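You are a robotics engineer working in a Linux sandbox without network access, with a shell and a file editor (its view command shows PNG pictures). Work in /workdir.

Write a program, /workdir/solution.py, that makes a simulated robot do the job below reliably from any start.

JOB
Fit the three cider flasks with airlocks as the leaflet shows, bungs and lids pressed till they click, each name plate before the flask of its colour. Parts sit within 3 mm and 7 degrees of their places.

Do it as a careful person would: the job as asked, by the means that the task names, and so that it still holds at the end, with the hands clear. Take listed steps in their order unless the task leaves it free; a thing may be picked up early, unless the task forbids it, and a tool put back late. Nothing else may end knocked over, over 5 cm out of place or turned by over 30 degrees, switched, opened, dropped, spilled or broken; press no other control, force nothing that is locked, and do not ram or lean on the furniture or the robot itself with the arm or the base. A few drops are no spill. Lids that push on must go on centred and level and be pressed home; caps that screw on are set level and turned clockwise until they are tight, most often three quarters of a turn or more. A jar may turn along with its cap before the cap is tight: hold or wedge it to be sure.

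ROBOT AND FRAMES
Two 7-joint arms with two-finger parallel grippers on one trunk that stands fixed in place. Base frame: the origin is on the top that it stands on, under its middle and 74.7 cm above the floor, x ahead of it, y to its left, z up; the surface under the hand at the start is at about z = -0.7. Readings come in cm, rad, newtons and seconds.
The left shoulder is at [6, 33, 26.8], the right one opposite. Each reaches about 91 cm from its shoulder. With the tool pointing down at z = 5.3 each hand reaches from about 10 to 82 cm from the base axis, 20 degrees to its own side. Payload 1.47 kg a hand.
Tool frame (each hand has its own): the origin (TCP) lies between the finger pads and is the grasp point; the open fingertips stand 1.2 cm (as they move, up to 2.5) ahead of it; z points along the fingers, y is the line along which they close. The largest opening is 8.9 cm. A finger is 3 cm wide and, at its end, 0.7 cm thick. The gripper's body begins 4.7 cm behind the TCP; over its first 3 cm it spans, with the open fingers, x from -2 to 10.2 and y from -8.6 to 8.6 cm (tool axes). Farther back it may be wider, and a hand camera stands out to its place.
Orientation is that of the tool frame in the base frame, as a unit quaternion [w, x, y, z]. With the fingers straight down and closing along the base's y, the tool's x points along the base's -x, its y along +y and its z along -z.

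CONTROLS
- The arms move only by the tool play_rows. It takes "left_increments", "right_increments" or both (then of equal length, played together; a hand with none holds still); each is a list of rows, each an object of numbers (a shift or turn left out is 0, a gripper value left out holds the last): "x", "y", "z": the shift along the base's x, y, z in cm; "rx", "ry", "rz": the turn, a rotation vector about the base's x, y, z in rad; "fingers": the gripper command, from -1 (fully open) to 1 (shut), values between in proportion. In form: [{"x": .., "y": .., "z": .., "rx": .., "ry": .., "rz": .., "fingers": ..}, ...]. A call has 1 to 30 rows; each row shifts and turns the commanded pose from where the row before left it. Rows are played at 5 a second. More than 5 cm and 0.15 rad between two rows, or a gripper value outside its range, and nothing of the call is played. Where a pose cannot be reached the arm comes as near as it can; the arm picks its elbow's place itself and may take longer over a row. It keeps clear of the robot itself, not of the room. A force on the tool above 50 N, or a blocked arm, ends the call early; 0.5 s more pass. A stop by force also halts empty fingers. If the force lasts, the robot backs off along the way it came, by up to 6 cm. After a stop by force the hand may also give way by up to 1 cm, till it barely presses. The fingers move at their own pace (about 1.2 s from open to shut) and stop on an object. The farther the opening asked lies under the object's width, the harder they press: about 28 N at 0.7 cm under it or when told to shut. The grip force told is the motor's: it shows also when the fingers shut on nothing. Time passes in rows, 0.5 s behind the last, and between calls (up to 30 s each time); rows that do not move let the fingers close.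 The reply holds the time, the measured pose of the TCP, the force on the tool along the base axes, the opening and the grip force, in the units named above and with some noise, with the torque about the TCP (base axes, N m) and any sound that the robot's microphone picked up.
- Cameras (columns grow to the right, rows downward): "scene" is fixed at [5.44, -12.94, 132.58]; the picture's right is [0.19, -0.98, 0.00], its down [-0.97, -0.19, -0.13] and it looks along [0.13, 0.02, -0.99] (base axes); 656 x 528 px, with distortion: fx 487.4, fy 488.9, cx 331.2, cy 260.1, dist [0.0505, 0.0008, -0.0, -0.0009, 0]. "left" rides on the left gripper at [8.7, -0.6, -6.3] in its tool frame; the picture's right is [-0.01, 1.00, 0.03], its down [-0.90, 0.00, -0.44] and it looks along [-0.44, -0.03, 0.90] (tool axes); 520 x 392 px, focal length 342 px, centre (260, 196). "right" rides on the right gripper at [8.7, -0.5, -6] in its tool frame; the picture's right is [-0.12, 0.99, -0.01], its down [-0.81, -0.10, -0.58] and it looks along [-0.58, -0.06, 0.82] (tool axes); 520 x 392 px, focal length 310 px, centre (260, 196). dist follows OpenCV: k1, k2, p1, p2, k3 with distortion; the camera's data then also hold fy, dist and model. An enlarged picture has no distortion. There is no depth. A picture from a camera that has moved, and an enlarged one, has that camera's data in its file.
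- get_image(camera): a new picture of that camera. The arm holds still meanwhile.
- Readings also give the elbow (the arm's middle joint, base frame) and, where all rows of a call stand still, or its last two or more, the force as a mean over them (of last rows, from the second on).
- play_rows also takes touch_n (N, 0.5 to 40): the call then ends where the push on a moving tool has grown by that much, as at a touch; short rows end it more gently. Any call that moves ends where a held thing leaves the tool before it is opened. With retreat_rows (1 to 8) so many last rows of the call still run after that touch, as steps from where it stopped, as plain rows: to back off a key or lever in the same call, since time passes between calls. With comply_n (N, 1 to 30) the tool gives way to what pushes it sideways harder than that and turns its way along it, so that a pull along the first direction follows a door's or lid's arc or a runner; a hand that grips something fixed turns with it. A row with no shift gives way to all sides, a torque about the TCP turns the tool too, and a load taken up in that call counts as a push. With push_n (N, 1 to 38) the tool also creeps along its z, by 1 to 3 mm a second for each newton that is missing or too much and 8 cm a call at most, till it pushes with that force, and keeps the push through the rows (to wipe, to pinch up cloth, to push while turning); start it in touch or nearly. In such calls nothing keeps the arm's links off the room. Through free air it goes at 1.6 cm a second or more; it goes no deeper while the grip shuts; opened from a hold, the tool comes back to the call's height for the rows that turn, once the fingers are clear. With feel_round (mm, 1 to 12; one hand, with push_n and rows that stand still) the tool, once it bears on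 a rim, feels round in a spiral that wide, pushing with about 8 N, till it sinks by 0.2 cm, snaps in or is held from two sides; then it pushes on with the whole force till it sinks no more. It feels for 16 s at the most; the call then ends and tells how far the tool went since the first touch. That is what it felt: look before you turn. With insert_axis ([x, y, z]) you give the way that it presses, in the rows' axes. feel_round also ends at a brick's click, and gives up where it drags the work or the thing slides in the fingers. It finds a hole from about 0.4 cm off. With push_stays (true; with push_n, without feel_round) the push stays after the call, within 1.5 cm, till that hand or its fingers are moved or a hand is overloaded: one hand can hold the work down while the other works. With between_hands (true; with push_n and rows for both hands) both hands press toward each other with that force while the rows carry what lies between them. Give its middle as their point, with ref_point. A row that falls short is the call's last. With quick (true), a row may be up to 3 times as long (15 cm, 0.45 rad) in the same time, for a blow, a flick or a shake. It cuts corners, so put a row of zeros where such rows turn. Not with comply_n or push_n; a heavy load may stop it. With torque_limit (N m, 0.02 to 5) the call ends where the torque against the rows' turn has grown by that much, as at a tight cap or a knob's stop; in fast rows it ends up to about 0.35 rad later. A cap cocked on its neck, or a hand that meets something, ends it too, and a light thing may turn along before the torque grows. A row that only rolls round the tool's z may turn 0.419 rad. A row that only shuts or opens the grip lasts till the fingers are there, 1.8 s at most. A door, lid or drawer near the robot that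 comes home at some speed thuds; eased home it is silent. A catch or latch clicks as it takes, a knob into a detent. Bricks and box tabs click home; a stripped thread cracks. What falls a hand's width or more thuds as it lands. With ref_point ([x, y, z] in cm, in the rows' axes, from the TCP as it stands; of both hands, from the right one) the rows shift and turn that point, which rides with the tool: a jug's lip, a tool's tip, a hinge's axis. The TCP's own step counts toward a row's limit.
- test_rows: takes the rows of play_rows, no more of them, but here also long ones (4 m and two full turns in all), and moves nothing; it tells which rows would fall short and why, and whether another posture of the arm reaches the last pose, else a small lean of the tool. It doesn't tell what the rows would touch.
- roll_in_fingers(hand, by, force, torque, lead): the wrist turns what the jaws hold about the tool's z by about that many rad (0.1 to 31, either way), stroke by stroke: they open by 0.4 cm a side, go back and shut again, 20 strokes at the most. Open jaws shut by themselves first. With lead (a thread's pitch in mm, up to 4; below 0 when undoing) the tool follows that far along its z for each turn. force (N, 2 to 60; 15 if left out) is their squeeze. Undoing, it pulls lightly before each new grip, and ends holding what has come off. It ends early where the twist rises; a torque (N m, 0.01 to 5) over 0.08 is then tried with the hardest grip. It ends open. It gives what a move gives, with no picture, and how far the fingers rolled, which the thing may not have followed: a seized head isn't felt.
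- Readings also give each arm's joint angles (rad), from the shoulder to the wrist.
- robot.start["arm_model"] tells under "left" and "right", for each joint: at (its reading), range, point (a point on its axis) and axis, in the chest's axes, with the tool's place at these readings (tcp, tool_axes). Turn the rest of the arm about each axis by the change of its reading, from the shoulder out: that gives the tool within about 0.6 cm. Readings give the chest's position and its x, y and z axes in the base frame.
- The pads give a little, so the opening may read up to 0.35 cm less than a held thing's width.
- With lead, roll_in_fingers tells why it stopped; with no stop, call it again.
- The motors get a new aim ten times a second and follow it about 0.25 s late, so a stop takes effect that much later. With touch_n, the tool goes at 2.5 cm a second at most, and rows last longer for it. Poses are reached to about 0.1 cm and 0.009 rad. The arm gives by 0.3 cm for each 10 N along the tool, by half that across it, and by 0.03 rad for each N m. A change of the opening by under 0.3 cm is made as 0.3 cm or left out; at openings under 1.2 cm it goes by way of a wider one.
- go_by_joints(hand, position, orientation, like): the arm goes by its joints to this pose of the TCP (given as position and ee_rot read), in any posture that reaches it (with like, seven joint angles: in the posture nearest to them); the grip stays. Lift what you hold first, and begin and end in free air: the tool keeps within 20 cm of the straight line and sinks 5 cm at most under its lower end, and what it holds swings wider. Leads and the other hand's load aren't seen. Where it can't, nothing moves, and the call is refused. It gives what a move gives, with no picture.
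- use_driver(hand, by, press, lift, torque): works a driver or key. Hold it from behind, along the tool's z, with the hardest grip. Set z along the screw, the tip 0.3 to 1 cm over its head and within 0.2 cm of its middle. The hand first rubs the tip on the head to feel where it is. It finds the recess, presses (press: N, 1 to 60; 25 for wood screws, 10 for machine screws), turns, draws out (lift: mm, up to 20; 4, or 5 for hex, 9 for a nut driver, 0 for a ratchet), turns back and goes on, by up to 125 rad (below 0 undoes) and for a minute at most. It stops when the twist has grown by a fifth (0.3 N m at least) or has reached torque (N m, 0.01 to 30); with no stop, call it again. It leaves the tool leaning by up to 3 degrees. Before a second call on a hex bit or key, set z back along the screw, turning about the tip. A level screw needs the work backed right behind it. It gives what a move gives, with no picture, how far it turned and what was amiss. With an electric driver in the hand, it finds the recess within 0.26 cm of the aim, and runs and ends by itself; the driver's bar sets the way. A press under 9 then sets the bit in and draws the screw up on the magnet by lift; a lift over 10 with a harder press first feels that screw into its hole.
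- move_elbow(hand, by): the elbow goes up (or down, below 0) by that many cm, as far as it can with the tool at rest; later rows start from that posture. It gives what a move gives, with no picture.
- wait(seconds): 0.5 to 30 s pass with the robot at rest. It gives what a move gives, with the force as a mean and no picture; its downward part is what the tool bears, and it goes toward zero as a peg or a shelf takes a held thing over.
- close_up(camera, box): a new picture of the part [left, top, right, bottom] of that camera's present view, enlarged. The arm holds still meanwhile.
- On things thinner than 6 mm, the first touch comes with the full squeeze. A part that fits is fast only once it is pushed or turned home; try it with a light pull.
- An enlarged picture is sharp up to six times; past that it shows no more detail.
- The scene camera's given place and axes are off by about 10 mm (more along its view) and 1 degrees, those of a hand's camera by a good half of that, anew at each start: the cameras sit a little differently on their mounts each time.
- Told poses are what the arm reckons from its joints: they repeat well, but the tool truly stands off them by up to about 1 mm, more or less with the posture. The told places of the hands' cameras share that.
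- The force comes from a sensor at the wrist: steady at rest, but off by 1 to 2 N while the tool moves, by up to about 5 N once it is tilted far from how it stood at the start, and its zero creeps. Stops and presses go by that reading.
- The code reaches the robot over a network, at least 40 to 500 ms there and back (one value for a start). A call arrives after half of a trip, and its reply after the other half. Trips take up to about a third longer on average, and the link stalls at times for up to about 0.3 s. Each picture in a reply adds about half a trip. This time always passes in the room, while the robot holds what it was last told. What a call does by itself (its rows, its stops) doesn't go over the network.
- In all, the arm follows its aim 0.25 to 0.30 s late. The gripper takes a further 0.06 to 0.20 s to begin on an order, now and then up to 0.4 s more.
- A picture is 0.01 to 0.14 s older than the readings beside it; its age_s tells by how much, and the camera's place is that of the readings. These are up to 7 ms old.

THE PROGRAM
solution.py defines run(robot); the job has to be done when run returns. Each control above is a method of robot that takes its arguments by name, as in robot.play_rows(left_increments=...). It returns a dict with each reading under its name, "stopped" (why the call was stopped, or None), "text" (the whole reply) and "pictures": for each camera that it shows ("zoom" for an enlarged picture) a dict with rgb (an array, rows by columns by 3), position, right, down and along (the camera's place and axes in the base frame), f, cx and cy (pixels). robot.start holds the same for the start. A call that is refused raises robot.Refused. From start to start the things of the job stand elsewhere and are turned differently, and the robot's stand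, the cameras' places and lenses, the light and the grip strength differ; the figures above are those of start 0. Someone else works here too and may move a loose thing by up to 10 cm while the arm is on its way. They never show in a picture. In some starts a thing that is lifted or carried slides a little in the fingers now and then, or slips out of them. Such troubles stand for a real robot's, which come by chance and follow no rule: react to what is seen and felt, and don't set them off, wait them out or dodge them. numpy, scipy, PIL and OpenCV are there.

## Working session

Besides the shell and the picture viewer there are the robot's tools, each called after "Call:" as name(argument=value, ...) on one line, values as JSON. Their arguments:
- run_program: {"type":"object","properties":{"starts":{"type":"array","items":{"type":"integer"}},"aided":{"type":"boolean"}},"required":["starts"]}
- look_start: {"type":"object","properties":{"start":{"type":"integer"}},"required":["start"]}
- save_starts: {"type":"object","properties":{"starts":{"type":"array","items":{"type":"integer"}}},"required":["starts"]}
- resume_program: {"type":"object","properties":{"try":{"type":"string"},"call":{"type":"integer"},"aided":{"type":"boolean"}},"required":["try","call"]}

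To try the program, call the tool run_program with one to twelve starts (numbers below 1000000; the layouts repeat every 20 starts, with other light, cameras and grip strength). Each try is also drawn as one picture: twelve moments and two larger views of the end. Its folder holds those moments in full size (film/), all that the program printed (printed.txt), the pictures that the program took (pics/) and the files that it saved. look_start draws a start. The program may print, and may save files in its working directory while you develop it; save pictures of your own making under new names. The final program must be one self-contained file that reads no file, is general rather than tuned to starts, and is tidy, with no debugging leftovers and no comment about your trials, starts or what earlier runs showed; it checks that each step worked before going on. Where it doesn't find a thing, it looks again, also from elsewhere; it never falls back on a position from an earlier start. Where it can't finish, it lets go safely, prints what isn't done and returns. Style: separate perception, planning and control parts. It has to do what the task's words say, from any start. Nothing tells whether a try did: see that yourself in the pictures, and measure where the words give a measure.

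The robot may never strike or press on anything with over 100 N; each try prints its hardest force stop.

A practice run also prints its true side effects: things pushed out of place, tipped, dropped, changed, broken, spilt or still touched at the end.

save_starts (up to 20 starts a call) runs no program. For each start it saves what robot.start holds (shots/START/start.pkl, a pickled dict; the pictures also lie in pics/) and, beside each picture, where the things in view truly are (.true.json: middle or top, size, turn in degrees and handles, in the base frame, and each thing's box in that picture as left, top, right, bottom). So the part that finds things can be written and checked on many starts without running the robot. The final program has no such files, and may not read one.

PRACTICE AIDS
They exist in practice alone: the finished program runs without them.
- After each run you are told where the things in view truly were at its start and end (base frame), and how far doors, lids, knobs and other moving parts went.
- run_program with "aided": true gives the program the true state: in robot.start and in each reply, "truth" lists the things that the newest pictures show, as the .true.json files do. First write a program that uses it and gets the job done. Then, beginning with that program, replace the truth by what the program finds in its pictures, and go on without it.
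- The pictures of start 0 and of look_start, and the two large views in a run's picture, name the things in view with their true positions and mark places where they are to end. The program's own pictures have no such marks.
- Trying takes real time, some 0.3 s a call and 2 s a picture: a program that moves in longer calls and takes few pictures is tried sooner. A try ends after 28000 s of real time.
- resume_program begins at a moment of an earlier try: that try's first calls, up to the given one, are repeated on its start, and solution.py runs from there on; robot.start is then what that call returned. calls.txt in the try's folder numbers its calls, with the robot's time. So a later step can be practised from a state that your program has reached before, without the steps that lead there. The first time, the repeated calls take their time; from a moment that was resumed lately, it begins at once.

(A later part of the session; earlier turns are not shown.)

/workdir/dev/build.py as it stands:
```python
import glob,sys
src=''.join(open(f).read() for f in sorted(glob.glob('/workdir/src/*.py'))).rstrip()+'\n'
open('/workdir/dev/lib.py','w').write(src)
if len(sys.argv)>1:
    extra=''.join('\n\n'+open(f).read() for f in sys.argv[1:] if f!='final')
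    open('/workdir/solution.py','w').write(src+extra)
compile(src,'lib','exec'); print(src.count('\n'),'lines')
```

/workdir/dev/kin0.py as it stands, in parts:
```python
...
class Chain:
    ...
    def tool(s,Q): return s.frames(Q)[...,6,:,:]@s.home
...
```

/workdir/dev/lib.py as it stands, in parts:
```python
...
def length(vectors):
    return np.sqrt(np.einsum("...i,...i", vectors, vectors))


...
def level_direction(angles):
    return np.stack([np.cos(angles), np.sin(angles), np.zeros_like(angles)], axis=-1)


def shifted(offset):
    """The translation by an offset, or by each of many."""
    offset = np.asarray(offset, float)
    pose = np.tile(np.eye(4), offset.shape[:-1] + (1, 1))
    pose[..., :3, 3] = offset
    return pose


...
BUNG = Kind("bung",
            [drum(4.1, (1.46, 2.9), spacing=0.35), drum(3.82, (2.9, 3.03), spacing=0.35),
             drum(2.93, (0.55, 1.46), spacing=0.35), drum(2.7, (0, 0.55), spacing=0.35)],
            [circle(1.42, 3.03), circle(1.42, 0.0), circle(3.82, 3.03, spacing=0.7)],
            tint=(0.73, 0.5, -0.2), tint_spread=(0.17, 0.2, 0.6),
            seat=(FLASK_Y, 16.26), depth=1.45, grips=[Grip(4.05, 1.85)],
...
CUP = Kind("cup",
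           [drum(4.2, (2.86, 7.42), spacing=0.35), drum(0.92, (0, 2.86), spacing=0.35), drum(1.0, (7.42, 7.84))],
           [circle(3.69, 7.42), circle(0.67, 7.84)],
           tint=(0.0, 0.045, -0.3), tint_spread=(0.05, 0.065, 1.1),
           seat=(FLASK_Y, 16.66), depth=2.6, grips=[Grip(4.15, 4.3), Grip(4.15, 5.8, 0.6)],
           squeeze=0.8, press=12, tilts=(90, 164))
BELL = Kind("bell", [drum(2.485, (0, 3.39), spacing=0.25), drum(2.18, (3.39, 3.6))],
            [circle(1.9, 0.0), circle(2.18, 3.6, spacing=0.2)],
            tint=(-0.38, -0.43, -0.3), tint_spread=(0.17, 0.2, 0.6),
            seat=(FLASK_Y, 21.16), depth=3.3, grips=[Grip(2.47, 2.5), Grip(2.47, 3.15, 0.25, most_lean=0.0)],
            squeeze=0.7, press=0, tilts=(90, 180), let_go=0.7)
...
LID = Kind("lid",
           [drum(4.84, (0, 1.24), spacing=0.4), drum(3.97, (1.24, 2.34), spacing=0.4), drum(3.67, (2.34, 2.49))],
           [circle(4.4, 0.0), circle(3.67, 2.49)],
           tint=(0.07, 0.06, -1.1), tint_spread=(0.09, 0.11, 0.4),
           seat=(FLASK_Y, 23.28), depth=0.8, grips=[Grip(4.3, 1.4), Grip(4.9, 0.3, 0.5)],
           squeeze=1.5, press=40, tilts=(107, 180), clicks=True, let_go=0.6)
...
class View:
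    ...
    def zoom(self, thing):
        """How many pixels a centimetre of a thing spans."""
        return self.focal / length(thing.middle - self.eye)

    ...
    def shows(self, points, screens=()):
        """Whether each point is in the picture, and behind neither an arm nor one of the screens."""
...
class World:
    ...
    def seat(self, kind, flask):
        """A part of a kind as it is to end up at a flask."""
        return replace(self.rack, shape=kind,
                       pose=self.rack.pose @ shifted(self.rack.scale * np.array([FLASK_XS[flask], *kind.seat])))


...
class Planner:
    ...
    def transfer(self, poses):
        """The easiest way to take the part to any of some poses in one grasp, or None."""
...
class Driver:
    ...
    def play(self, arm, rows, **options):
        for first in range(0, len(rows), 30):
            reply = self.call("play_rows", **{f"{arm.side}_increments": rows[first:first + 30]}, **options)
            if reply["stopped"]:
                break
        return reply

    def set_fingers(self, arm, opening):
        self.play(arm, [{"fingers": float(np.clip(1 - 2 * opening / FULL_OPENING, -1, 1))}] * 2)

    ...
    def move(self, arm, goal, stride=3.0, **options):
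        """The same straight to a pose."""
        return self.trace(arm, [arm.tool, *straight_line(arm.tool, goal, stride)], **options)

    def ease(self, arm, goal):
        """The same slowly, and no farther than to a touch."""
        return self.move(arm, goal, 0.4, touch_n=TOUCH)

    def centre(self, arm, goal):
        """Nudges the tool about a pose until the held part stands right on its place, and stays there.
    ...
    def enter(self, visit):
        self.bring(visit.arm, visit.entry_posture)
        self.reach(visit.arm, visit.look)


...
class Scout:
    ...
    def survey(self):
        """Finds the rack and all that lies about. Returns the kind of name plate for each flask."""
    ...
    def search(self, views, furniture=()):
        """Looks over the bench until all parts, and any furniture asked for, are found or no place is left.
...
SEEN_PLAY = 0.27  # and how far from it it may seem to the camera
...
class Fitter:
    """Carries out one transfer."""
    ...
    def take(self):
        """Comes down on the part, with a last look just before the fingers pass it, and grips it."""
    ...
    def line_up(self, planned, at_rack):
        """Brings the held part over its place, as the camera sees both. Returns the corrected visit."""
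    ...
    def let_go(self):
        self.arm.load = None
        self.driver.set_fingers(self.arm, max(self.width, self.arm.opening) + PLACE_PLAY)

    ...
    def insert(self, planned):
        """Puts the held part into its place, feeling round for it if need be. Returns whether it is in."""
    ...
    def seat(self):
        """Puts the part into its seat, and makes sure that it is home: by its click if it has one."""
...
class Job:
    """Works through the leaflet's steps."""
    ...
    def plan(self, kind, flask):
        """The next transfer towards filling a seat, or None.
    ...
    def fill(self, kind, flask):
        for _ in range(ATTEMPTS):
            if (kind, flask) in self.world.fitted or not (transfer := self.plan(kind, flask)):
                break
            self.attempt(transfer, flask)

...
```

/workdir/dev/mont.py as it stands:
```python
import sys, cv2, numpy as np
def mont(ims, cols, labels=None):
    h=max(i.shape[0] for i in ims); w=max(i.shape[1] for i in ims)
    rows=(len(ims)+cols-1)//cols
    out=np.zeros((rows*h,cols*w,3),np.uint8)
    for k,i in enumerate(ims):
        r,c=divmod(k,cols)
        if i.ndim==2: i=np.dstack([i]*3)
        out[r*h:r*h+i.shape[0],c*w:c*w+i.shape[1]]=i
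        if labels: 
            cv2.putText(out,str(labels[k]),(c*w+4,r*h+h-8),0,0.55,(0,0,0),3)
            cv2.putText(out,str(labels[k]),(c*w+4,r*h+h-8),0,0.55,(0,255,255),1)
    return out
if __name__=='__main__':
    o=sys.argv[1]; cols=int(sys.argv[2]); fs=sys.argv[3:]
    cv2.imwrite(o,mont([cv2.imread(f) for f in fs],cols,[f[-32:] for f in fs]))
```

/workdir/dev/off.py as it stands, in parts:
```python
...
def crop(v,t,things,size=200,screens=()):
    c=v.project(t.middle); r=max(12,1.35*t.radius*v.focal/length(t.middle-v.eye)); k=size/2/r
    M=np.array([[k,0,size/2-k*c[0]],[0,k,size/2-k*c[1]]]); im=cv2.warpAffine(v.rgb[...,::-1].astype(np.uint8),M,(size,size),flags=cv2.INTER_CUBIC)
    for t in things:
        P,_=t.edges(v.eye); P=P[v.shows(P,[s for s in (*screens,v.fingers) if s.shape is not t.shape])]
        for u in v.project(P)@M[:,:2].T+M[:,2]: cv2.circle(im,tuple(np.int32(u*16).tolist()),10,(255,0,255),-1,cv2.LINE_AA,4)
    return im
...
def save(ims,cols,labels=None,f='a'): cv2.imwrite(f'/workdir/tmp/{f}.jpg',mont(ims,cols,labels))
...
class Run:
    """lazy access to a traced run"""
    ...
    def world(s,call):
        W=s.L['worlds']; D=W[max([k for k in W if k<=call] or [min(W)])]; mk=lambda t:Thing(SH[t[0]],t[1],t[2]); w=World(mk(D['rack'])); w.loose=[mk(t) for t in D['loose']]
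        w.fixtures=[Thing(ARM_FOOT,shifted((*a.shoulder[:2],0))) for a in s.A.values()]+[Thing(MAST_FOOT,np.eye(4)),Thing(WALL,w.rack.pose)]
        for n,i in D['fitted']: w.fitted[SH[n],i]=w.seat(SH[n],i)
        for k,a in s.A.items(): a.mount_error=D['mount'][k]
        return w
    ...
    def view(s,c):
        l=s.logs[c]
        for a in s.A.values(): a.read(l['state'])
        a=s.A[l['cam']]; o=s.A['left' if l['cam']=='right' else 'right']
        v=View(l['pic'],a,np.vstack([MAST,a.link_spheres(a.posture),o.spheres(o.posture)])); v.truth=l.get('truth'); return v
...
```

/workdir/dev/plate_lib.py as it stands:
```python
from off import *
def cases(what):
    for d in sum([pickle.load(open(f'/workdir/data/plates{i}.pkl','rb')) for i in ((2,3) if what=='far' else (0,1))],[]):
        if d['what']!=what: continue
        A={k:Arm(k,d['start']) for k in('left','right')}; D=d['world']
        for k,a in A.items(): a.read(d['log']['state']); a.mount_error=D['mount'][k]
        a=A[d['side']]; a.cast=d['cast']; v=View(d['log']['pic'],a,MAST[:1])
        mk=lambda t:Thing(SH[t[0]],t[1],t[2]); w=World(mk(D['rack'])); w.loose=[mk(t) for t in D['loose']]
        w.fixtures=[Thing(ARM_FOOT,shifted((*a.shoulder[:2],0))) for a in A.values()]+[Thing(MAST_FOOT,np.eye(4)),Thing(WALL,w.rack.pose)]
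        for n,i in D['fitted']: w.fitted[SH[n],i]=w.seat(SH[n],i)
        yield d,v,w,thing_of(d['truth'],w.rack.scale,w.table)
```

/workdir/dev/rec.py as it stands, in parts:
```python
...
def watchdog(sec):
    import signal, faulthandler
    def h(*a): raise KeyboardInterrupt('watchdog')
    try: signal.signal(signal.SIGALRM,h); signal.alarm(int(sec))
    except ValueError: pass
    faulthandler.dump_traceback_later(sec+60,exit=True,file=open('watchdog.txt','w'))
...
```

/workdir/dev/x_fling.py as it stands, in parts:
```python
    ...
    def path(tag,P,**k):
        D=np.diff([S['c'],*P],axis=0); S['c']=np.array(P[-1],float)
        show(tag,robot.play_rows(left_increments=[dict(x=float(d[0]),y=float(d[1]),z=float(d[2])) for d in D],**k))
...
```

```bash
cd /workdir/dev; cat liddrop.py; (python liddrop.py 061 > ../tmp/p1.txt & python liddrop.py 062 > ../tmp/p2.txt; wait); cat ../tmp/p2.txt | cut -c1-200
```

```text
"""true shift of the bell when a lid is let go and pressed, in the tool's level axes"""
from off import *
np.set_printoptions(formatter={'float':lambda x:'%+.2f'%x})
for run in sys.argv[1:]:
  for d in sorted(glob.glob(f'/workdir/runs/{run}*')):
    try: L=pickle.load(open(d+'/log.pkl','rb'))
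    except Exception: continue
    C=L['calls']
    for i,(n,k,r) in enumerate(C):
        if n!='play_rows' or not isinstance(r,dict) or not isinstance(C[i-1][2],dict): continue
        h='left' if 'left_increments' in k else 'right'
        if 'fingers' not in k[h+'_increments'][0]: continue
        p=np.array(r[h+'_position'])
        def tr(j): return {t['name'].split()[-1]:t for t in C[j][2].get('truth') or [] if length((t['centre']-p)[:2])<3 and t['centre'][2]>12}
        a,b=tr(i-1),tr(i)
        if 'lid' not in a or 'cup' not in a or C[i-1][2][h+'_gripper_force']<5: continue
        w,x,y,z=r[h+'_ee_rot']; M=Rotation.from_quat([x,y,z,w]).as_matrix(); yy=unit(M[:,1]*(1,1,0)); xx=np.cross(yy,-Z); A=np.array([xx,yy,Z]).T
        j0=max(j for j in range(i) if C[j][0]=='get_image')+1
        rel=np.mean([np.subtract(tr(j)['lid']['centre'],C[j][2][h+'_position']) for j in range(j0,i)],0)
        S=lambda u,v:(np.subtract(u['centre'],v['centre'])@A)[:2]
        e=tr(min(i+5,len(C)-1)); s=L['worlds'][max(L['worlds'])]['rack'][2]
        print(d[-3:],i+1,h[0],'s%.2f'%s,'t%+3d'%np.degrees(np.arcsin(M[:,2]@xx)),'w%.2f'%(C[i-1][2][h+'_gripper_width']/s),'lid',((rel+C[i-1][2][h+'_position']-a['cup']['centre'])@A)[:2],a['lid']['tilt'],'fall %.1f'%(a['lid']['centre'][2]-b['lid']['centre'][2]),
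              *(['bell',S(a['bell'],a['cup']),'shift',S(b['bell'],a['bell']),b['bell']['tilt'],'end',S(e['bell'],e['cup'])] if 'bell' in a and 'bell' in e else []))
241 494 l s0.92 t +0 w4.23 lid [+0.06 -0.04] 0 fall 0.6 bell [-0.07 -0.07] shift [+0.00 +0.00] 0 end [-0.07 +0.07]
241 532 l s0.92 t +0 w4.42 lid [-0.02 +0.01] 0 fall 0.7 bell [-0.14 -0.00] shift [+0.00 +0.00] 0 end [-0.14 -0.00]
241 567 l s0.92 t +0 w4.42 lid [-0.02 +0.08] 0 fall 0.6 bell [+0.00 +0.00] shift [+0.00 +0.00] 0 end [+0.14 -0.04]
249 540 r s1.08 t +0 w3.91 lid [-0.00 -0.07] 0 fall 0.5 bell [+0.00 +0.00] shift [+0.00 +0.00] 0 end [+0.00 +0.00]
249 571 r s1.08 t +0 w4.38 lid [+0.09 +0.03] 0 fall 0.5 bell [+0.00 +0.00] shift [+0.00 +0.00] 0 end [-0.03 +0.09]
249 610 r s1.08 t +0 w4.05 lid [+0.01 +0.02] 0 fall 0.6 bell [-0.05 +0.13] shift [-0.13 -0.05] 0 end [-0.09 +0.04]
251 465 r s1.00 t +0 w4.10 lid [-0.01 +0.01] 0 fall 0.6 bell [+0.09 +0.05] shift [+0.00 +0.00] 0 end [+0.09 +0.05]
251 502 r s1.00 t +0 w4.10 lid [-0.06 +0.07] 0 fall 0.5 bell [-0.12 +0.08] shift [+0.00 +0.00] 0 end [+0.00 +0.00]
251 540 r s1.00 t +0 w4.07 lid [+0.04 -0.06] 0 fall 0.6 bell [+0.00 +0.00] shift [+0.00 +0.00] 0 end [+0.00 +0.00]
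253 440 l s1.05 t +0 w4.31 lid [+0.07 -0.07] 0 fall 0.5 bell [+0.00 +0.00] shift [+0.00 +0.00] 0 end [-0.01 +0.14]
253 470 l s1.05 t +0 w4.41 lid [-0.06 +0.03] 0 fall 0.5 bell [+0.00 +0.00] shift [+0.00 +0.00] 0 end [+0.14 -0.18]
253 501 l s1.05 t +0 w4.15 lid [+0.01 -0.01] 0 fall 0.5 bell [-0.06 -0.13] shift [+0.00 +0.00] 0 end [+0.03 -0.09]
254 529 r s1.00 t +0 w4.46 lid [-0.00 +0.04] 0 fall 0.5 bell [+0.00 +0.00] shift [+0.00 +0.00] 0 end [-0.11 -0.09]
257 450 l s0.97 t +0 w4.11 lid [+0.09 +0.03] 0 fall 0.7 bell [+0.09 +0.04] shift [+0.00 +0.00] 0 end [+0.00 +0.00]
257 485 r s0.97 t +0 w4.36 lid [-0.08 +0.04] 1 fall 0.5 bell [+0.00 +0.00] shift [-0.08 +0.06] 0 end [+0.00 +0.00]
257 523 r s0.97 t-15 w4.24 lid [-0.08 -0.00] 0 fall 0.5 bell [+0.00 +0.00] shift [-0.10 -0.02] 0 end [-0.10 -0.02]
258 412 r s0.96 t +0 w4.36 lid [-0.02 +0.01] 0 fall 0.5 bell [+0.00 +0.00] shift [+0.00 +0.00] 0 end [+0.00 +0.00]
258 453 l s0.96 t +0 w4.40 lid [-0.13 +0.02] 0 fall 0.6 bell [+0.00 +0.00] shift [-0.21 +0.24] 0 end [-0.21 +0.24]
258 494 r s0.96 t +0 w4.40 lid [+0.02 +0.03] 1 fall 0.6 bell [+0.00 +0.00] shift [+0.00 +0.00] 0 end [-0.01 +0.10]
259 480 r s1.01 t +0 w4.33 lid [-0.05 +0.08] 0 fall 0.5 bell [+0.00 +0.00] shift [+0.08 +0.06] 0 end [+0.08 +0.06]
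259 524 r s1.01 t +0 w4.45 lid [-0.09 +0.08] 0 fall 0.6 bell [+0.00 +0.00] shift [-0.05 +0.13] 0 end [+0.04 +0.09]
259 561 r s1.01 t +0 w4.43 lid [+0.00 +0.00] 0 fall 0.5 bell [-0.09 -0.03] shift [+0.00 +0.00] 0 end [+0.00 +0.00]
260 398 r s1.07 t+14 w4.21 lid [+0.02 +0.00] 0 fall 0.5 bell [-0.06 +0.08] shift [+0.00 +0.00] 0 end [-0.06 +0.08]
260 429 r s1.07 t +0 w4.10 lid [-0.08 -0.01] 0 fall 0.4 bell [-0.09 -0.04] shift [+0.00 +0.00] 0 end [+0.00 +0.00]
260 464 r s1.07 t +0 w4.10 lid [+0.02 +0.09] 0 fall 0.5 bell [+0.00 +0.00] shift [+0.00 +0.00] 0 end [-0.06 +0.13]
261 532 l s0.91 t +0 w3.94 lid [+0.15 +0.05] 1 fall 0.8 bell [-0.07 -0.07] shift [+0.21 +0.07] 0 end [+0.07 +0.07]
261 567 l s0.91 t +0 w4.52 lid [+0.13 +0.00] 0 fall 0.6 bell [-0.21 -0.07] shift [+0.35 +0.07] 2 end [+0.14 -0.00]
261 608 l s0.91 t +0 w4.37 lid [+0.18 +0.11] 0 fall 0.8 bell [+0.09 +0.05] shift [-0.26 -0.15] 0 end [-0.12 -0.19]
262 432 r s0.98 t +0 w4.33 lid [+0.01 +0.04] 0 fall 0.6 bell [+0.07 +0.08] shift [+0.00 +0.00] 0 end [+0.07 +0.08]
262 468 r s0.98 t +0 w4.42 lid [+0.11 +0.04] 0 fall 0.5 bell [+0.09 -0.04] shift [+0.00 +0.00] 0 end [+0.09 -0.04]
262 505 r s0.98 t +0 w4.33 lid [+0.08 +0.00] 0 fall 0.5 bell [+0.13 -0.06] shift [+0.28 +0.10] 1 end [+0.41 +0.03]
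263 446 r s0.96 t +0 w4.41 lid [+0.07 -0.06] 0 fall 0.4 bell [+0.01 +0.10] shift [+0.00 +0.00] 0 end [+0.11 +0.09]
263 482 r s0.96 t +0 w3.96 lid [-0.02 -0.08] 1 fall 0.0 bell [+0.14 +0.17] shift [-0.04 +0.09] 0 end [+0.06 +0.36]
263 523 r s0.96 t +0 w4.33 lid [-0.00 -0.03] 0 fall 0.5 bell [+0.00 +0.00] shift [+0.00 +0.00] 0 end [+0.04 +0.09]
```

```bash
cd /workdir/dev; cat x_drop.py; cat prep.py; sed -n 1,75p x_dev.py | cut -c1-220
```

```text
def run(robot):
    import sys,io,contextlib; sys.path.insert(0,'/workdir/dev')
    from rec import Rec, watchdog
    import trace_dev
    watchdog(900); robot=Rec(robot); G=dict(globals()); G['Driver']=type('D',(Driver,),{}); trace_dev.install(G,robot)
    np.set_printoptions(formatter={'float':lambda x:'%+.2f'%x})
    job=Job(robot); job.scout.survey(); d,w=job.driver,job.world; arm=d.arms[0]
    i=min(range(3),key=lambda i:length(w.seat(LID,i).middle-arm.tool[:3,3])); seat=w.seat(LID,i)
    T=lambda:{t['name'].split()[-1]:t for t in robot.last.get('truth') or [] if length((t['centre']-seat.middle)[:2])<3.5 and t['centre'][2]>12}
    def show(): return ' '.join(f"{k}{np.round(np.subtract(T()[k]['centre'],(35,10.2,0)),1).tolist()[:2+(k=='lid')]}/{T()[k]['tilt']}" for k in ('bell','lid','cup') if k in T()).replace(',','').replace('0.0','0')
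    d.move(arm,shifted(.6*Z)@arm.tool); d.look(arm); d.play(arm,[{}])
    arm.load=replace(seat,pose=inverse(arm.tool)@shifted(T()['lid']['centre']-seat.middle)@seat.pose)
    def aim():
        view=d.look(arm); held=find_held(replace(arm.load,pose=view.tool@arm.load.pose),view); arm.load=replace(held,pose=inverse(view.tool)@held.pose)
        return rack_offset(view,w,held)@seat.pose@inverse(arm.load.pose)
    def centre(goal):
        for n in range(14):
            e=carried(goal,arm.load.pose[:3,3])-carried(arm.tool,arm.load.pose[:3,3])
            if length(e[:2])<.02+.002*n and abs(e[2])<.1: break
            d.play(arm,[dict(zip('xyz',(.5*e+.04*(-1)**(n//2)*Z).tolist()))])
        return n,-e
    def sweep(goal):
        d.move(arm,shifted(1.05*Z)@goal,.5); a=np.arange(14)*np.pi/6; r=.92
        P=np.array([(0,0),(r/2,0),*np.c_[r*np.cos(a),r*np.sin(a)],(r/2,0),(0,0)]); d.play(arm,[dict(x=float(x),y=float(y)) for x,y in np.diff(P,axis=0)])
    try:
        goal=aim()
        for o in TRIALS:
            g=shifted((*o,H))@goal; d.move(arm,g,.4); n,e=centre(g); print(o,n,e,show(),end=' -> ')
            load,arm.load=arm.load,None; op=arm.opening; d.set_fingers(arm,op+.8); print(show(),end=' -> ')
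            d.move(arm,shifted(.05*Z)@goal,.4); d.set_fingers(arm,3.0); arm.load=load; print(show(),arm.opening,flush=True)
            d.move(arm,shifted(1.05*Z)@goal,.4)
            b=T().get('bell')
            if not b or length(np.subtract(b['centre'],T()['cup']['centre'])[:2])>.15: sweep(goal)
            d.move(arm,shifted(2.4*Z)@goal,.5); goal=aim()
        g=shifted((0,0,H))@goal; d.move(arm,g,.4); n,e=centre(g); print(n,e,show(),end=' -> '); arm.load=None; d.set_fingers(arm,5.2); print(show())
        d.move(arm,shifted((.15,.1,2.6))@goal); d.set_fingers(arm,1.5); print(show()); d.sink(arm,shifted(Z)@goal,4); print(show(),arm.tool[:3,3]); d.sink(arm,arm.tool,40); print(show(),arm.tool[:3,3]); d.move(arm,shifted(3*Z)@arm.tool); print(show())
    finally: robot.save()
H=.9
TRIALS=[(0,0),(.06,0),(-.06,0),(0,.06),(0,-.06),(0,0),(.12,0),(-.12,0),(0,.12),(0,-.12)]
"""python dev/prep.py RUN CALL [N]: prepares a resume with the logged world; it stops after N more parts are fitted"""
import sys,glob,pickle
L=pickle.load(open(glob.glob(f'/workdir/runs/{sys.argv[1]}*')[0]+'/log.pkl','rb')); c=int(sys.argv[2]); W=L['worlds'] or {}; k=max([k for k in W if k<=c],default=None)
pickle.dump(dict(start=L['start'],call=c,world=W.get(k),more=int((sys.argv+[99])[3])),open('/workdir/tmp/resume.pkl','wb')); print('world from call',k)
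_run = run
def run(robot):
    import sys; sys.path.insert(0,'/workdir/dev')
    from rec import Rec, watchdog
    import trace_dev
    watchdog(2700); out=sys.stdout; sys.stdout=open('trace.txt','w')
    try:
        robot=Rec(robot); trace_dev.install(globals(),robot)
        try: _run(robot)
        finally: robot.save()
    finally:
        sys.stdout.close(); sys.stdout=out
        print(''.join(l for l in open('trace.txt') if l[0].isalpha()),end='')
```

```bash
cd /workdir
cat > dev/x_fall.py <<'E'
def run(robot):
    import sys; sys.path.insert(0,'/workdir/dev')
    from rec import Rec, watchdog
    watchdog(2000); robot=Rec(robot)
    np.set_printoptions(formatter={'float':lambda x:'%+.2f'%x})
    job=Job(robot); d,w=job.driver,job.world
    try:
        job.scout.survey()
        for kind in (BUNG,CUP,BELL): job.fill(kind,1)
        f=Fitter(d,job.plan(LID,1)); arm,seat,place=f.arm,f.transfer.seat,f.transfer.place; f.take(); d.enter(place)
        T=lambda:{t['name'].split()[-1]:np.array(t['centre']) for t in robot.last.get('truth') or [] if length((t['centre']-seat.middle)[:2])<3.5 and t['centre'][2]>12}
        def sweep(goal):
            d.move(arm,shifted(1.05*Z)@goal,.5); a=np.arange(14)*np.pi/6; r=.92*seat.scale
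            P=np.array([(0,0),(r/2,0),*np.c_[r*np.cos(a),r*np.sin(a)],(r/2,0),(0,0)]); d.play(arm,[dict(x=float(x),y=float(y)) for x,y in np.diff(P,axis=0)])
        for H,a in TRIALS:
            goal=shifted(-LID.let_go*Z)@f.line_up(place,True).goal; arm.way_back.pop(); o=.14*level_direction(np.radians(a))
            t0=T(); g=shifted(o+max(H,.6)*Z)@goal; d.ease(arm,g); d.centre(arm,g)
            if H<.6: g=shifted(o+H*Z)@goal; d.play(arm,[dict(z=(H-.6)/2)]*2); d.centre(arm,g)
            t1=T(); e=arm.tool[:3,3]-goal[:3,3]; load=arm.load; f.let_go(); t2=T()
            D=lambda k,u,v:(v[k]-u[k])[:2] if k in u and k in v else None
            print(H,e,'lid-cup',(t1['lid']-t0['cup'])[:2],'fall %.1f'%(t1['lid']-t2['lid'])[2],'| held: cup',D('cup',t0,t1),'bell',D('bell',t0,t1),'| drop: cup',D('cup',t1,t2),'bell',D('bell',t1,t2),flush=True)
            d.move(arm,shifted(.08*Z)@goal,.4); d.set_fingers(arm,f.width-LID.squeeze); arm.load=load
            d.move(arm,shifted(1.05*Z)@goal,.4); t=T()
            if 'bell' not in t or length((t['bell']-t['cup'])[:2])>.15: sweep(goal)
    finally: robot.save()
TRIALS=[(H,a+45*r) for r in range(2) for a in (0,180,90,270) for H in (.7,.5,.35)]
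E
python dev/build.py dev/x_fall.py
```

```text
2625 lines
```

Call:
run_program(starts=[262], aided=true)

```text
start 262: the program crashed; ended at 888 s after 760 calls; force stops 0; side effects: the hand isn't clear of tf bell; picture: runs/063_start262/film.png
truly, at the start (base frame, cm): airlock cup middle [34.3, 22.4, 3.4], turned -179.0 degrees; airlock bell middle [21.8, -58.5, 1.3], turned 177.0 degrees; red name plate middle [37.6, -53.7, 2.4], turned 69.0 degrees; airlock cup middle [33.4, 4.7, 1.5], turned 88.0 degrees; yellow name plate middle [34.8, -60.8, 2.4], turned -111.0 degrees; airlock cup middle [19.7, -6.1, 1.5], turned 109.0 degrees; green name plate middle [32.1, -68.0, 2.4], turned -111.0 degrees; rubber bung middle [43.3, -8.6, 1.0], turned 88.0 degrees; airlock lid middle [46.1, -31.3, 0.7], turned 120.0 degrees; rubber bung middle [9.8, -73.8, 1.0], turned -36.0 degrees; airlock lid middle [28.9, -76.4, 0.7], turned 178.0 degrees; airlock lid middle [44.9, -77.3, 0.7], turned -91.0 degrees; leaflet middle [57.8, 10.0, 13.2], turned -82.0 degrees; airlock rest middle [21.1, 6.0, 0.9], turned -88.0 degrees
truly, at the end (base frame, cm): airlock cup middle [27.3, -28.8, 19.7], turned -9.0 degrees; airlock bell middle [21.8, -58.5, 1.3], turned 177.0 degrees; red name plate middle [37.6, -53.7, 2.4], turned 69.0 degrees; yellow name plate middle [34.8, -60.8, 2.4], turned -111.0 degrees; airlock cup middle [19.7, -6.1, 1.5], turned 109.0 degrees; airlock bell middle [13.2, -1.7, 1.3], turned 71.0 degrees; green name plate middle [32.1, -68.0, 2.4], turned -111.0 degrees; rubber bung middle [43.3, -8.6, 1.0], turned 88.0 degrees; airlock lid middle [27.3, -28.8, 23.7], turned 142.0 degrees; rubber bung middle [9.8, -73.8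, 1.0], turned -36.0 degrees; airlock lid middle [28.9, -76.4, 0.7], turned 178.0 degrees; rubber bung middle [27.3, -28.8, 16.9], turned 85.0 degrees; airlock lid middle [44.9, -77.3, 0.7], turned -91.0 degrees; slotted block middle [34.8, -60.8, 0.3], turned -111.0 degrees; airlock rest middle [21.1, 6.0, 0.9], turned -88.0 degrees
33] lid-cup [+0.20 +0.10] fall 0.3 | held: cup [+0.10 +0.00] bell [+0.50 +0.10] | drop: cup [-0.10 +0.00] bell [+0.00 +0.10]
0.7 [-0.06 -0.10 +0.75] lid-cup [+0.00 -0.10] fall 0.7 | held: cup [+0.00 +0.00] bell [+0.00 +0.00] | drop: cup [+0.00 +0.00] bell [+0.00 +0.00]
0.5 [-0.08 -0.12 +0.58] lid-cup [+0.00 -0.10] fall 0.5 | held: cup [+0.00 +0.00] bell [+0.00 -0.30] | drop: cup [+0.00 +0.00] bell [+0.00 +0.50]
0.35 [-0.14 -0.06 +0.39] lid-cup [+0.00 +0.00] fall 0.3 | held: cup [+0.00 +0.00] bell [-0.20 -0.30] | drop: cup [+0.00 +0.00] bell [+0.00 +0.10]
0.7 [-0.06 +0.11 +0.71] lid-cup [+0.00 +0.10] fall 0.7 | held: cup [+0.00 +0.00] bell [+0.00 +0.00] | drop: cup [+0.00 +0.00] bell [-0.10 +0.30]
0.5 [-0.11 +0.09 +0.41] lid-cup [+0.00 +0.10] fall 0.4 | held: cup [+0.00 +0.00] bell [+0.00 +0.00] | drop: cup [+0.00 +0.00] bell [+0.00 +0.10]
0.35 [-0.09 +0.15 +0.30] lid-cup [+0.00 +0.10] fall 0.3 | held: cup [+0.00 +0.00] bell [+0.00 +0.10] | drop: cup [+0.00 +0.00] bell [+0.00 +0.30]
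0.7 [+0.07 -0.09 +0.64] lid-cup [+0.10 -0.10] fall 0.6 | held: cup [+0.00 +0.00] bell [+0.10 +0.00] | drop: cup [+0.00 +0.00] bell [+0.10 -0.20]
0.5 [+0.08 -0.13 +0.54] lid-cup [+0.20 -0.10] fall 0.5 | held: cup [+0.10 +0.00] bell [+0.20 -0.10] | drop: cup [-0.10 +0.00] bell [-0.60 +0.40]
  # stop 759 stopped in row 2 (right hand): the held thing left the tool; the commanded pose is now the measured one
  # calls 760 pics 66 sim 888 robot wall 1103 own 84
Traceback (most recent call last):
  File "solution.py", line 2650, in run
    d.move(arm,shifted(1.05*Z)@goal,.4); t=T()
    ~~~~~~^^^^^^^^^^^^^^^^^^^^^^^^^^^^^
  File "solution.py", line 2056, in move
    return self.trace(arm, [arm.tool, *straight_line(arm.tool, goal, stride)], **options)
           ~~~~~~~~~~^^^^^^^^^^^^^^^^^^^^^^^^^^^^^^^^^^^^^^^^^^^^^^^^^^^^^^^^^^^^^^^^^^^^
  File "solution.py", line 2052, in trace
    return not self.play(arm, rows, **options)["stopped"]
               ~~~~~~~~~^^^^^^^^^^^^^^^^^^^^^^
  File "solution.py", line 2040, in play
    reply = self.call("play_rows", **{f"{arm.side}_increments": rows[first:first + 30]}, **options)
  File "solution.py", line 2030, in call
    raise Setback(f"the {lost.shape.name} has left the fingers")
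<run_path>.Setback: the lid has left the fingers
```

```bash
cd /workdir; grep "^0\.[0-9]" runs/063_start262/printed.txt | sort -s -k1,1 | sed 's/+0.00/ 0/g; s/0\]/]/g'
```

```text
0.35 [+0.13 -0.00 +0.45] lid-cup [+0.30  ] fall 0.0 | held: cup [+0.10  ] bell [+0.60 -0.1] | drop: cup [ 0  ] bell [-0.20  ]
0.35 [-0.15  0 +0.3] lid-cup [-0.10  ] fall 0.3 | held: cup [ 0  ] bell [-0.10  ] | drop: cup [ 0  ] bell [-0.10  ]
0.35 [-0.00 +0.09 +0.33] lid-cup [+0.10 +0.1] fall 0.3 | held: cup [ 0  ] bell [+0.20 +0.5] | drop: cup [ 0  ] bell [ 0 -0.1]
0.35 [-0.01 -0.12 +0.32] lid-cup [ 0 -0.1] fall 0.3 | held: cup [ 0  ] bell [+0.10 -0.1] | drop: cup [ 0  ] bell [-0.10 -0.2]
0.35 [+0.11 +0.05 +0.33] lid-cup [+0.20 +0.1] fall 0.3 | held: cup [+0.10  ] bell [+0.50 +0.1] | drop: cup [-0.10  ] bell [ 0 +0.1]
0.35 [-0.14 -0.06 +0.39] lid-cup [ 0  ] fall 0.3 | held: cup [ 0  ] bell [-0.20 -0.3] | drop: cup [ 0  ] bell [ 0 +0.1]
0.35 [-0.09 +0.15 +0.3] lid-cup [ 0 +0.1] fall 0.3 | held: cup [ 0  ] bell [ 0 +0.1] | drop: cup [ 0  ] bell [ 0 +0.3]
0.5 [+0.15 -0.00 +0.51] lid-cup [+0.20  ] fall 0.4 | held: cup [ 0  ] bell [-0.10  ] | drop: cup [ 0  ] bell [+0.50 -0.2]
0.5 [-0.16 -0.01 +0.44] lid-cup [-0.10  ] fall 0.4 | held: cup [ 0  ] bell [-0.30 -0.2] | drop: cup [ 0  ] bell [ 0  ]
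0.5 [+0.01 +0.16 +0.42] lid-cup [ 0 +0.2] fall 0.4 | held: cup [ 0 +0.1] bell [ 0 -0.3] | drop: cup [ 0 -0.1] bell [ 0  ]
0.5 [-0.04 -0.09 +0.46] lid-cup [ 0 -0.1] fall 0.4 | held: cup [ 0  ] bell [-0.10 -0.3] | drop: cup [ 0  ] bell [ 0  ]
0.5 [+0.06 +0.10 +0.45] lid-cup [+0.10 +0.1] fall 0.4 | held: cup [ 0  ] bell [+0.30  ] | drop: cup [ 0  ] bell [+0.20 +0.2]
0.5 [-0.08 -0.12 +0.58] lid-cup [ 0 -0.1] fall 0.5 | held: cup [ 0  ] bell [ 0 -0.3] | drop: cup [ 0  ] bell [ 0 +0.5]
0.5 [-0.11 +0.09 +0.41] lid-cup [ 0 +0.1] fall 0.4 | held: cup [ 0  ] bell [ 0  ] | drop: cup [ 0  ] bell [ 0 +0.1]
0.5 [+0.08 -0.13 +0.54] lid-cup [+0.20 -0.1] fall 0.5 | held: cup [+0.10  ] bell [+0.20 -0.1] | drop: cup [-0.10  ] bell [-0.60 +0.4]
0.7 [+0.16 +0.02 +0.62] lid-cup [+0.20  ] fall 0.6 | held: cup [ 0  ] bell [ 0  ] | drop: cup [ 0  ] bell [ 0  ]
0.7 [-0.18 -0.02 +0.67] lid-cup [-0.20 -0.1] fall 0.6 | held: cup [ 0  ] bell [ 0  ] | drop: cup [-0.10  ] bell [-0.10 -0.1]
0.7 [+0.02 +0.17 +0.75] lid-cup [ 0 +0.2] fall 0.7 | held: cup [ 0  ] bell [+0.10 +0.1] | drop: cup [ 0  ] bell [+0.10 +0.3]
0.7 [+0.01 -0.11 +0.65] lid-cup [+0.10 -0.1] fall 0.6 | held: cup [ 0  ] bell [ 0  ] | drop: cup [ 0  ] bell [+0.10  ]
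0.7 [+0.04 +0.09 +0.73] lid-cup [+0.10  ] fall 0.7 | held: cup [ 0  ] bell [ 0  ] | drop: cup [ 0  ] bell [+0.30 +0.1]
0.7 [-0.06 -0.10 +0.75] lid-cup [ 0 -0.1] fall 0.7 | held: cup [ 0  ] bell [ 0  ] | drop: cup [ 0  ] bell [ 0  ]
0.7 [-0.06 +0.11 +0.71] lid-cup [ 0 +0.1] fall 0.7 | held: cup [ 0  ] bell [ 0  ] | drop: cup [ 0  ] bell [-0.10 +0.3]
0.7 [+0.07 -0.09 +0.64] lid-cup [+0.10 -0.1] fall 0.6 | held: cup [ 0  ] bell [+0.10  ] | drop: cup [ 0  ] bell [+0.10 -0.2]
```

```bash
cd /workdir/dev; (python liddrop.py 039 041 042 043 044 045 046 051 > ../tmp/p1.txt & python liddrop.py 054 061 062 > ../tmp/p2.txt; wait); cat > t2.py <<'E'
import re,numpy as np
R=[]
for l in open('../tmp/p1.txt').readlines()+open('../tmp/p2.txt').readlines():
    v=[np.array(x.split(),float) for x in re.findall(r'\[(.*?)\]',l)]
    if len(v)==4: R.append((float(re.search(r'fall (\S+)',l)[1]),*[np.hypot(*x) for x in v],np.hypot(*(v[3]-v[1]-v[2]))))
    if len(v)==4 and np.hypot(*v[3])>.24: print(l,end='')
R=np.array(R)
for f in np.unique(R[:,0]):
    r=R[R[:,0]==f]; print(f,len(r),'rms lid,before,shift,end,press',np.sqrt((r[:,1:]**2).mean(0)).round(2),'shift>.2',(r[:,3]>.2).sum(),'end>.28',(r[:,4]>.28).sum())
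E
python t2.py
```

```text
121 456 l s0.92 t +0 w4.25 lid [+0.16 +0.04] 0 fall 0.9 bell [+0.09 +0.05] shift [+0.22 +0.01] 4 end [+0.34 +0.20]
136 579 r s1.00 t-14 w4.03 lid [+0.10 -0.02] 0 fall 0.9 bell [+0.10 -0.02] shift [+0.10 -0.02] 0 end [+0.29 -0.06]
126 419 r s0.93 t +0 w3.95 lid [+0.04 +0.01] 1 fall 0.9 bell [+0.00 +0.00] shift [-0.20 -0.30] 1 end [-0.11 -0.26]
137 561 r s0.97 t +0 w4.44 lid [+0.05 -0.01] 0 fall 0.7 bell [-0.19 +0.12] shift [+0.00 +0.00] 0 end [-0.29 +0.13]
137 595 r s0.97 t -9 w3.94 lid [-0.06 +0.03] 0 fall 0.6 bell [+0.00 +0.00] shift [+0.04 -0.36] 0 end [+0.04 -0.36]
215 433 r s1.05 t+14 w4.13 lid [+0.13 -0.14] 0 fall 0.7 bell [+0.13 -0.06] shift [+0.17 -0.15] 0 end [+0.30 -0.21]
221 484 l s0.92 t +0 w4.24 lid [+0.02 +0.01] 0 fall 0.6 bell [+0.00 +0.00] shift [+0.27 +0.08] 5 end [+0.41 +0.12]
242 435 l s0.98 t+14 w4.21 lid [+0.09 -0.03] 0 fall 0.8 bell [-0.04 -0.09] shift [+0.22 +0.00] 0 end [+0.27 -0.13]
258 453 l s0.96 t +0 w4.40 lid [-0.13 +0.02] 0 fall 0.6 bell [+0.00 +0.00] shift [-0.21 +0.24] 0 end [-0.21 +0.24]
262 505 r s0.98 t +0 w4.33 lid [+0.08 +0.00] 0 fall 0.5 bell [+0.13 -0.06] shift [+0.28 +0.10] 1 end [+0.41 +0.03]
263 482 r s0.96 t +0 w3.96 lid [-0.02 -0.08] 1 fall 0.0 bell [+0.14 +0.17] shift [-0.04 +0.09] 0 end [+0.06 +0.36]
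0.0 1 rms lid,before,shift,end,press [0.08 0.22 0.1  0.36 0.11] shift>.2 0 end>.28 1
0.4 4 rms lid,before,shift,end,press [0.08 0.11 0.   0.1  0.09] shift>.2 0 end>.28 0
0.5 43 rms lid,before,shift,end,press [0.06 0.09 0.08 0.13 0.1 ] shift>.2 2 end>.28 1
0.6 60 rms lid,before,shift,end,press [0.07 0.1  0.1  0.13 0.09] shift>.2 4 end>.28 3
0.7 61 rms lid,before,shift,end,press [0.08 0.1  0.06 0.13 0.09] shift>.2 1 end>.28 2
0.8 14 rms lid,before,shift,end,press [0.11 0.09 0.13 0.17 0.1 ] shift>.2 4 end>.28 1
0.9 14 rms lid,before,shift,end,press [0.09 0.1  0.13 0.2  0.09] shift>.2 2 end>.28 3
1.0 3 rms lid,before,shift,end,press [0.12 0.18 0.05 0.1  0.1 ] shift>.2 0 end>.28 0
```

```bash
cd /workdir/dev; cat > t2.py <<'E'
from off import *
ims=[]
for run in ('062_start262','062_start258'):
    R=Run(run); w=R.world(10**6); cs=list(R.logs)[-12:]; got=[]
    for c in cs:
        v=R.view(c)
        for i in range(3):
            s=w.seat(BELL,i)
            if v.shows(s.corners).all() and v.zoom(s)>12: got.append(crop(v,replace(s,scale=1.7*s.scale,pose=shifted(-1.5*Z)@s.pose),[],320))
    ims+=got[-5:]
save(ims,5)
E
python t2.py
```

```text
(no output)
```

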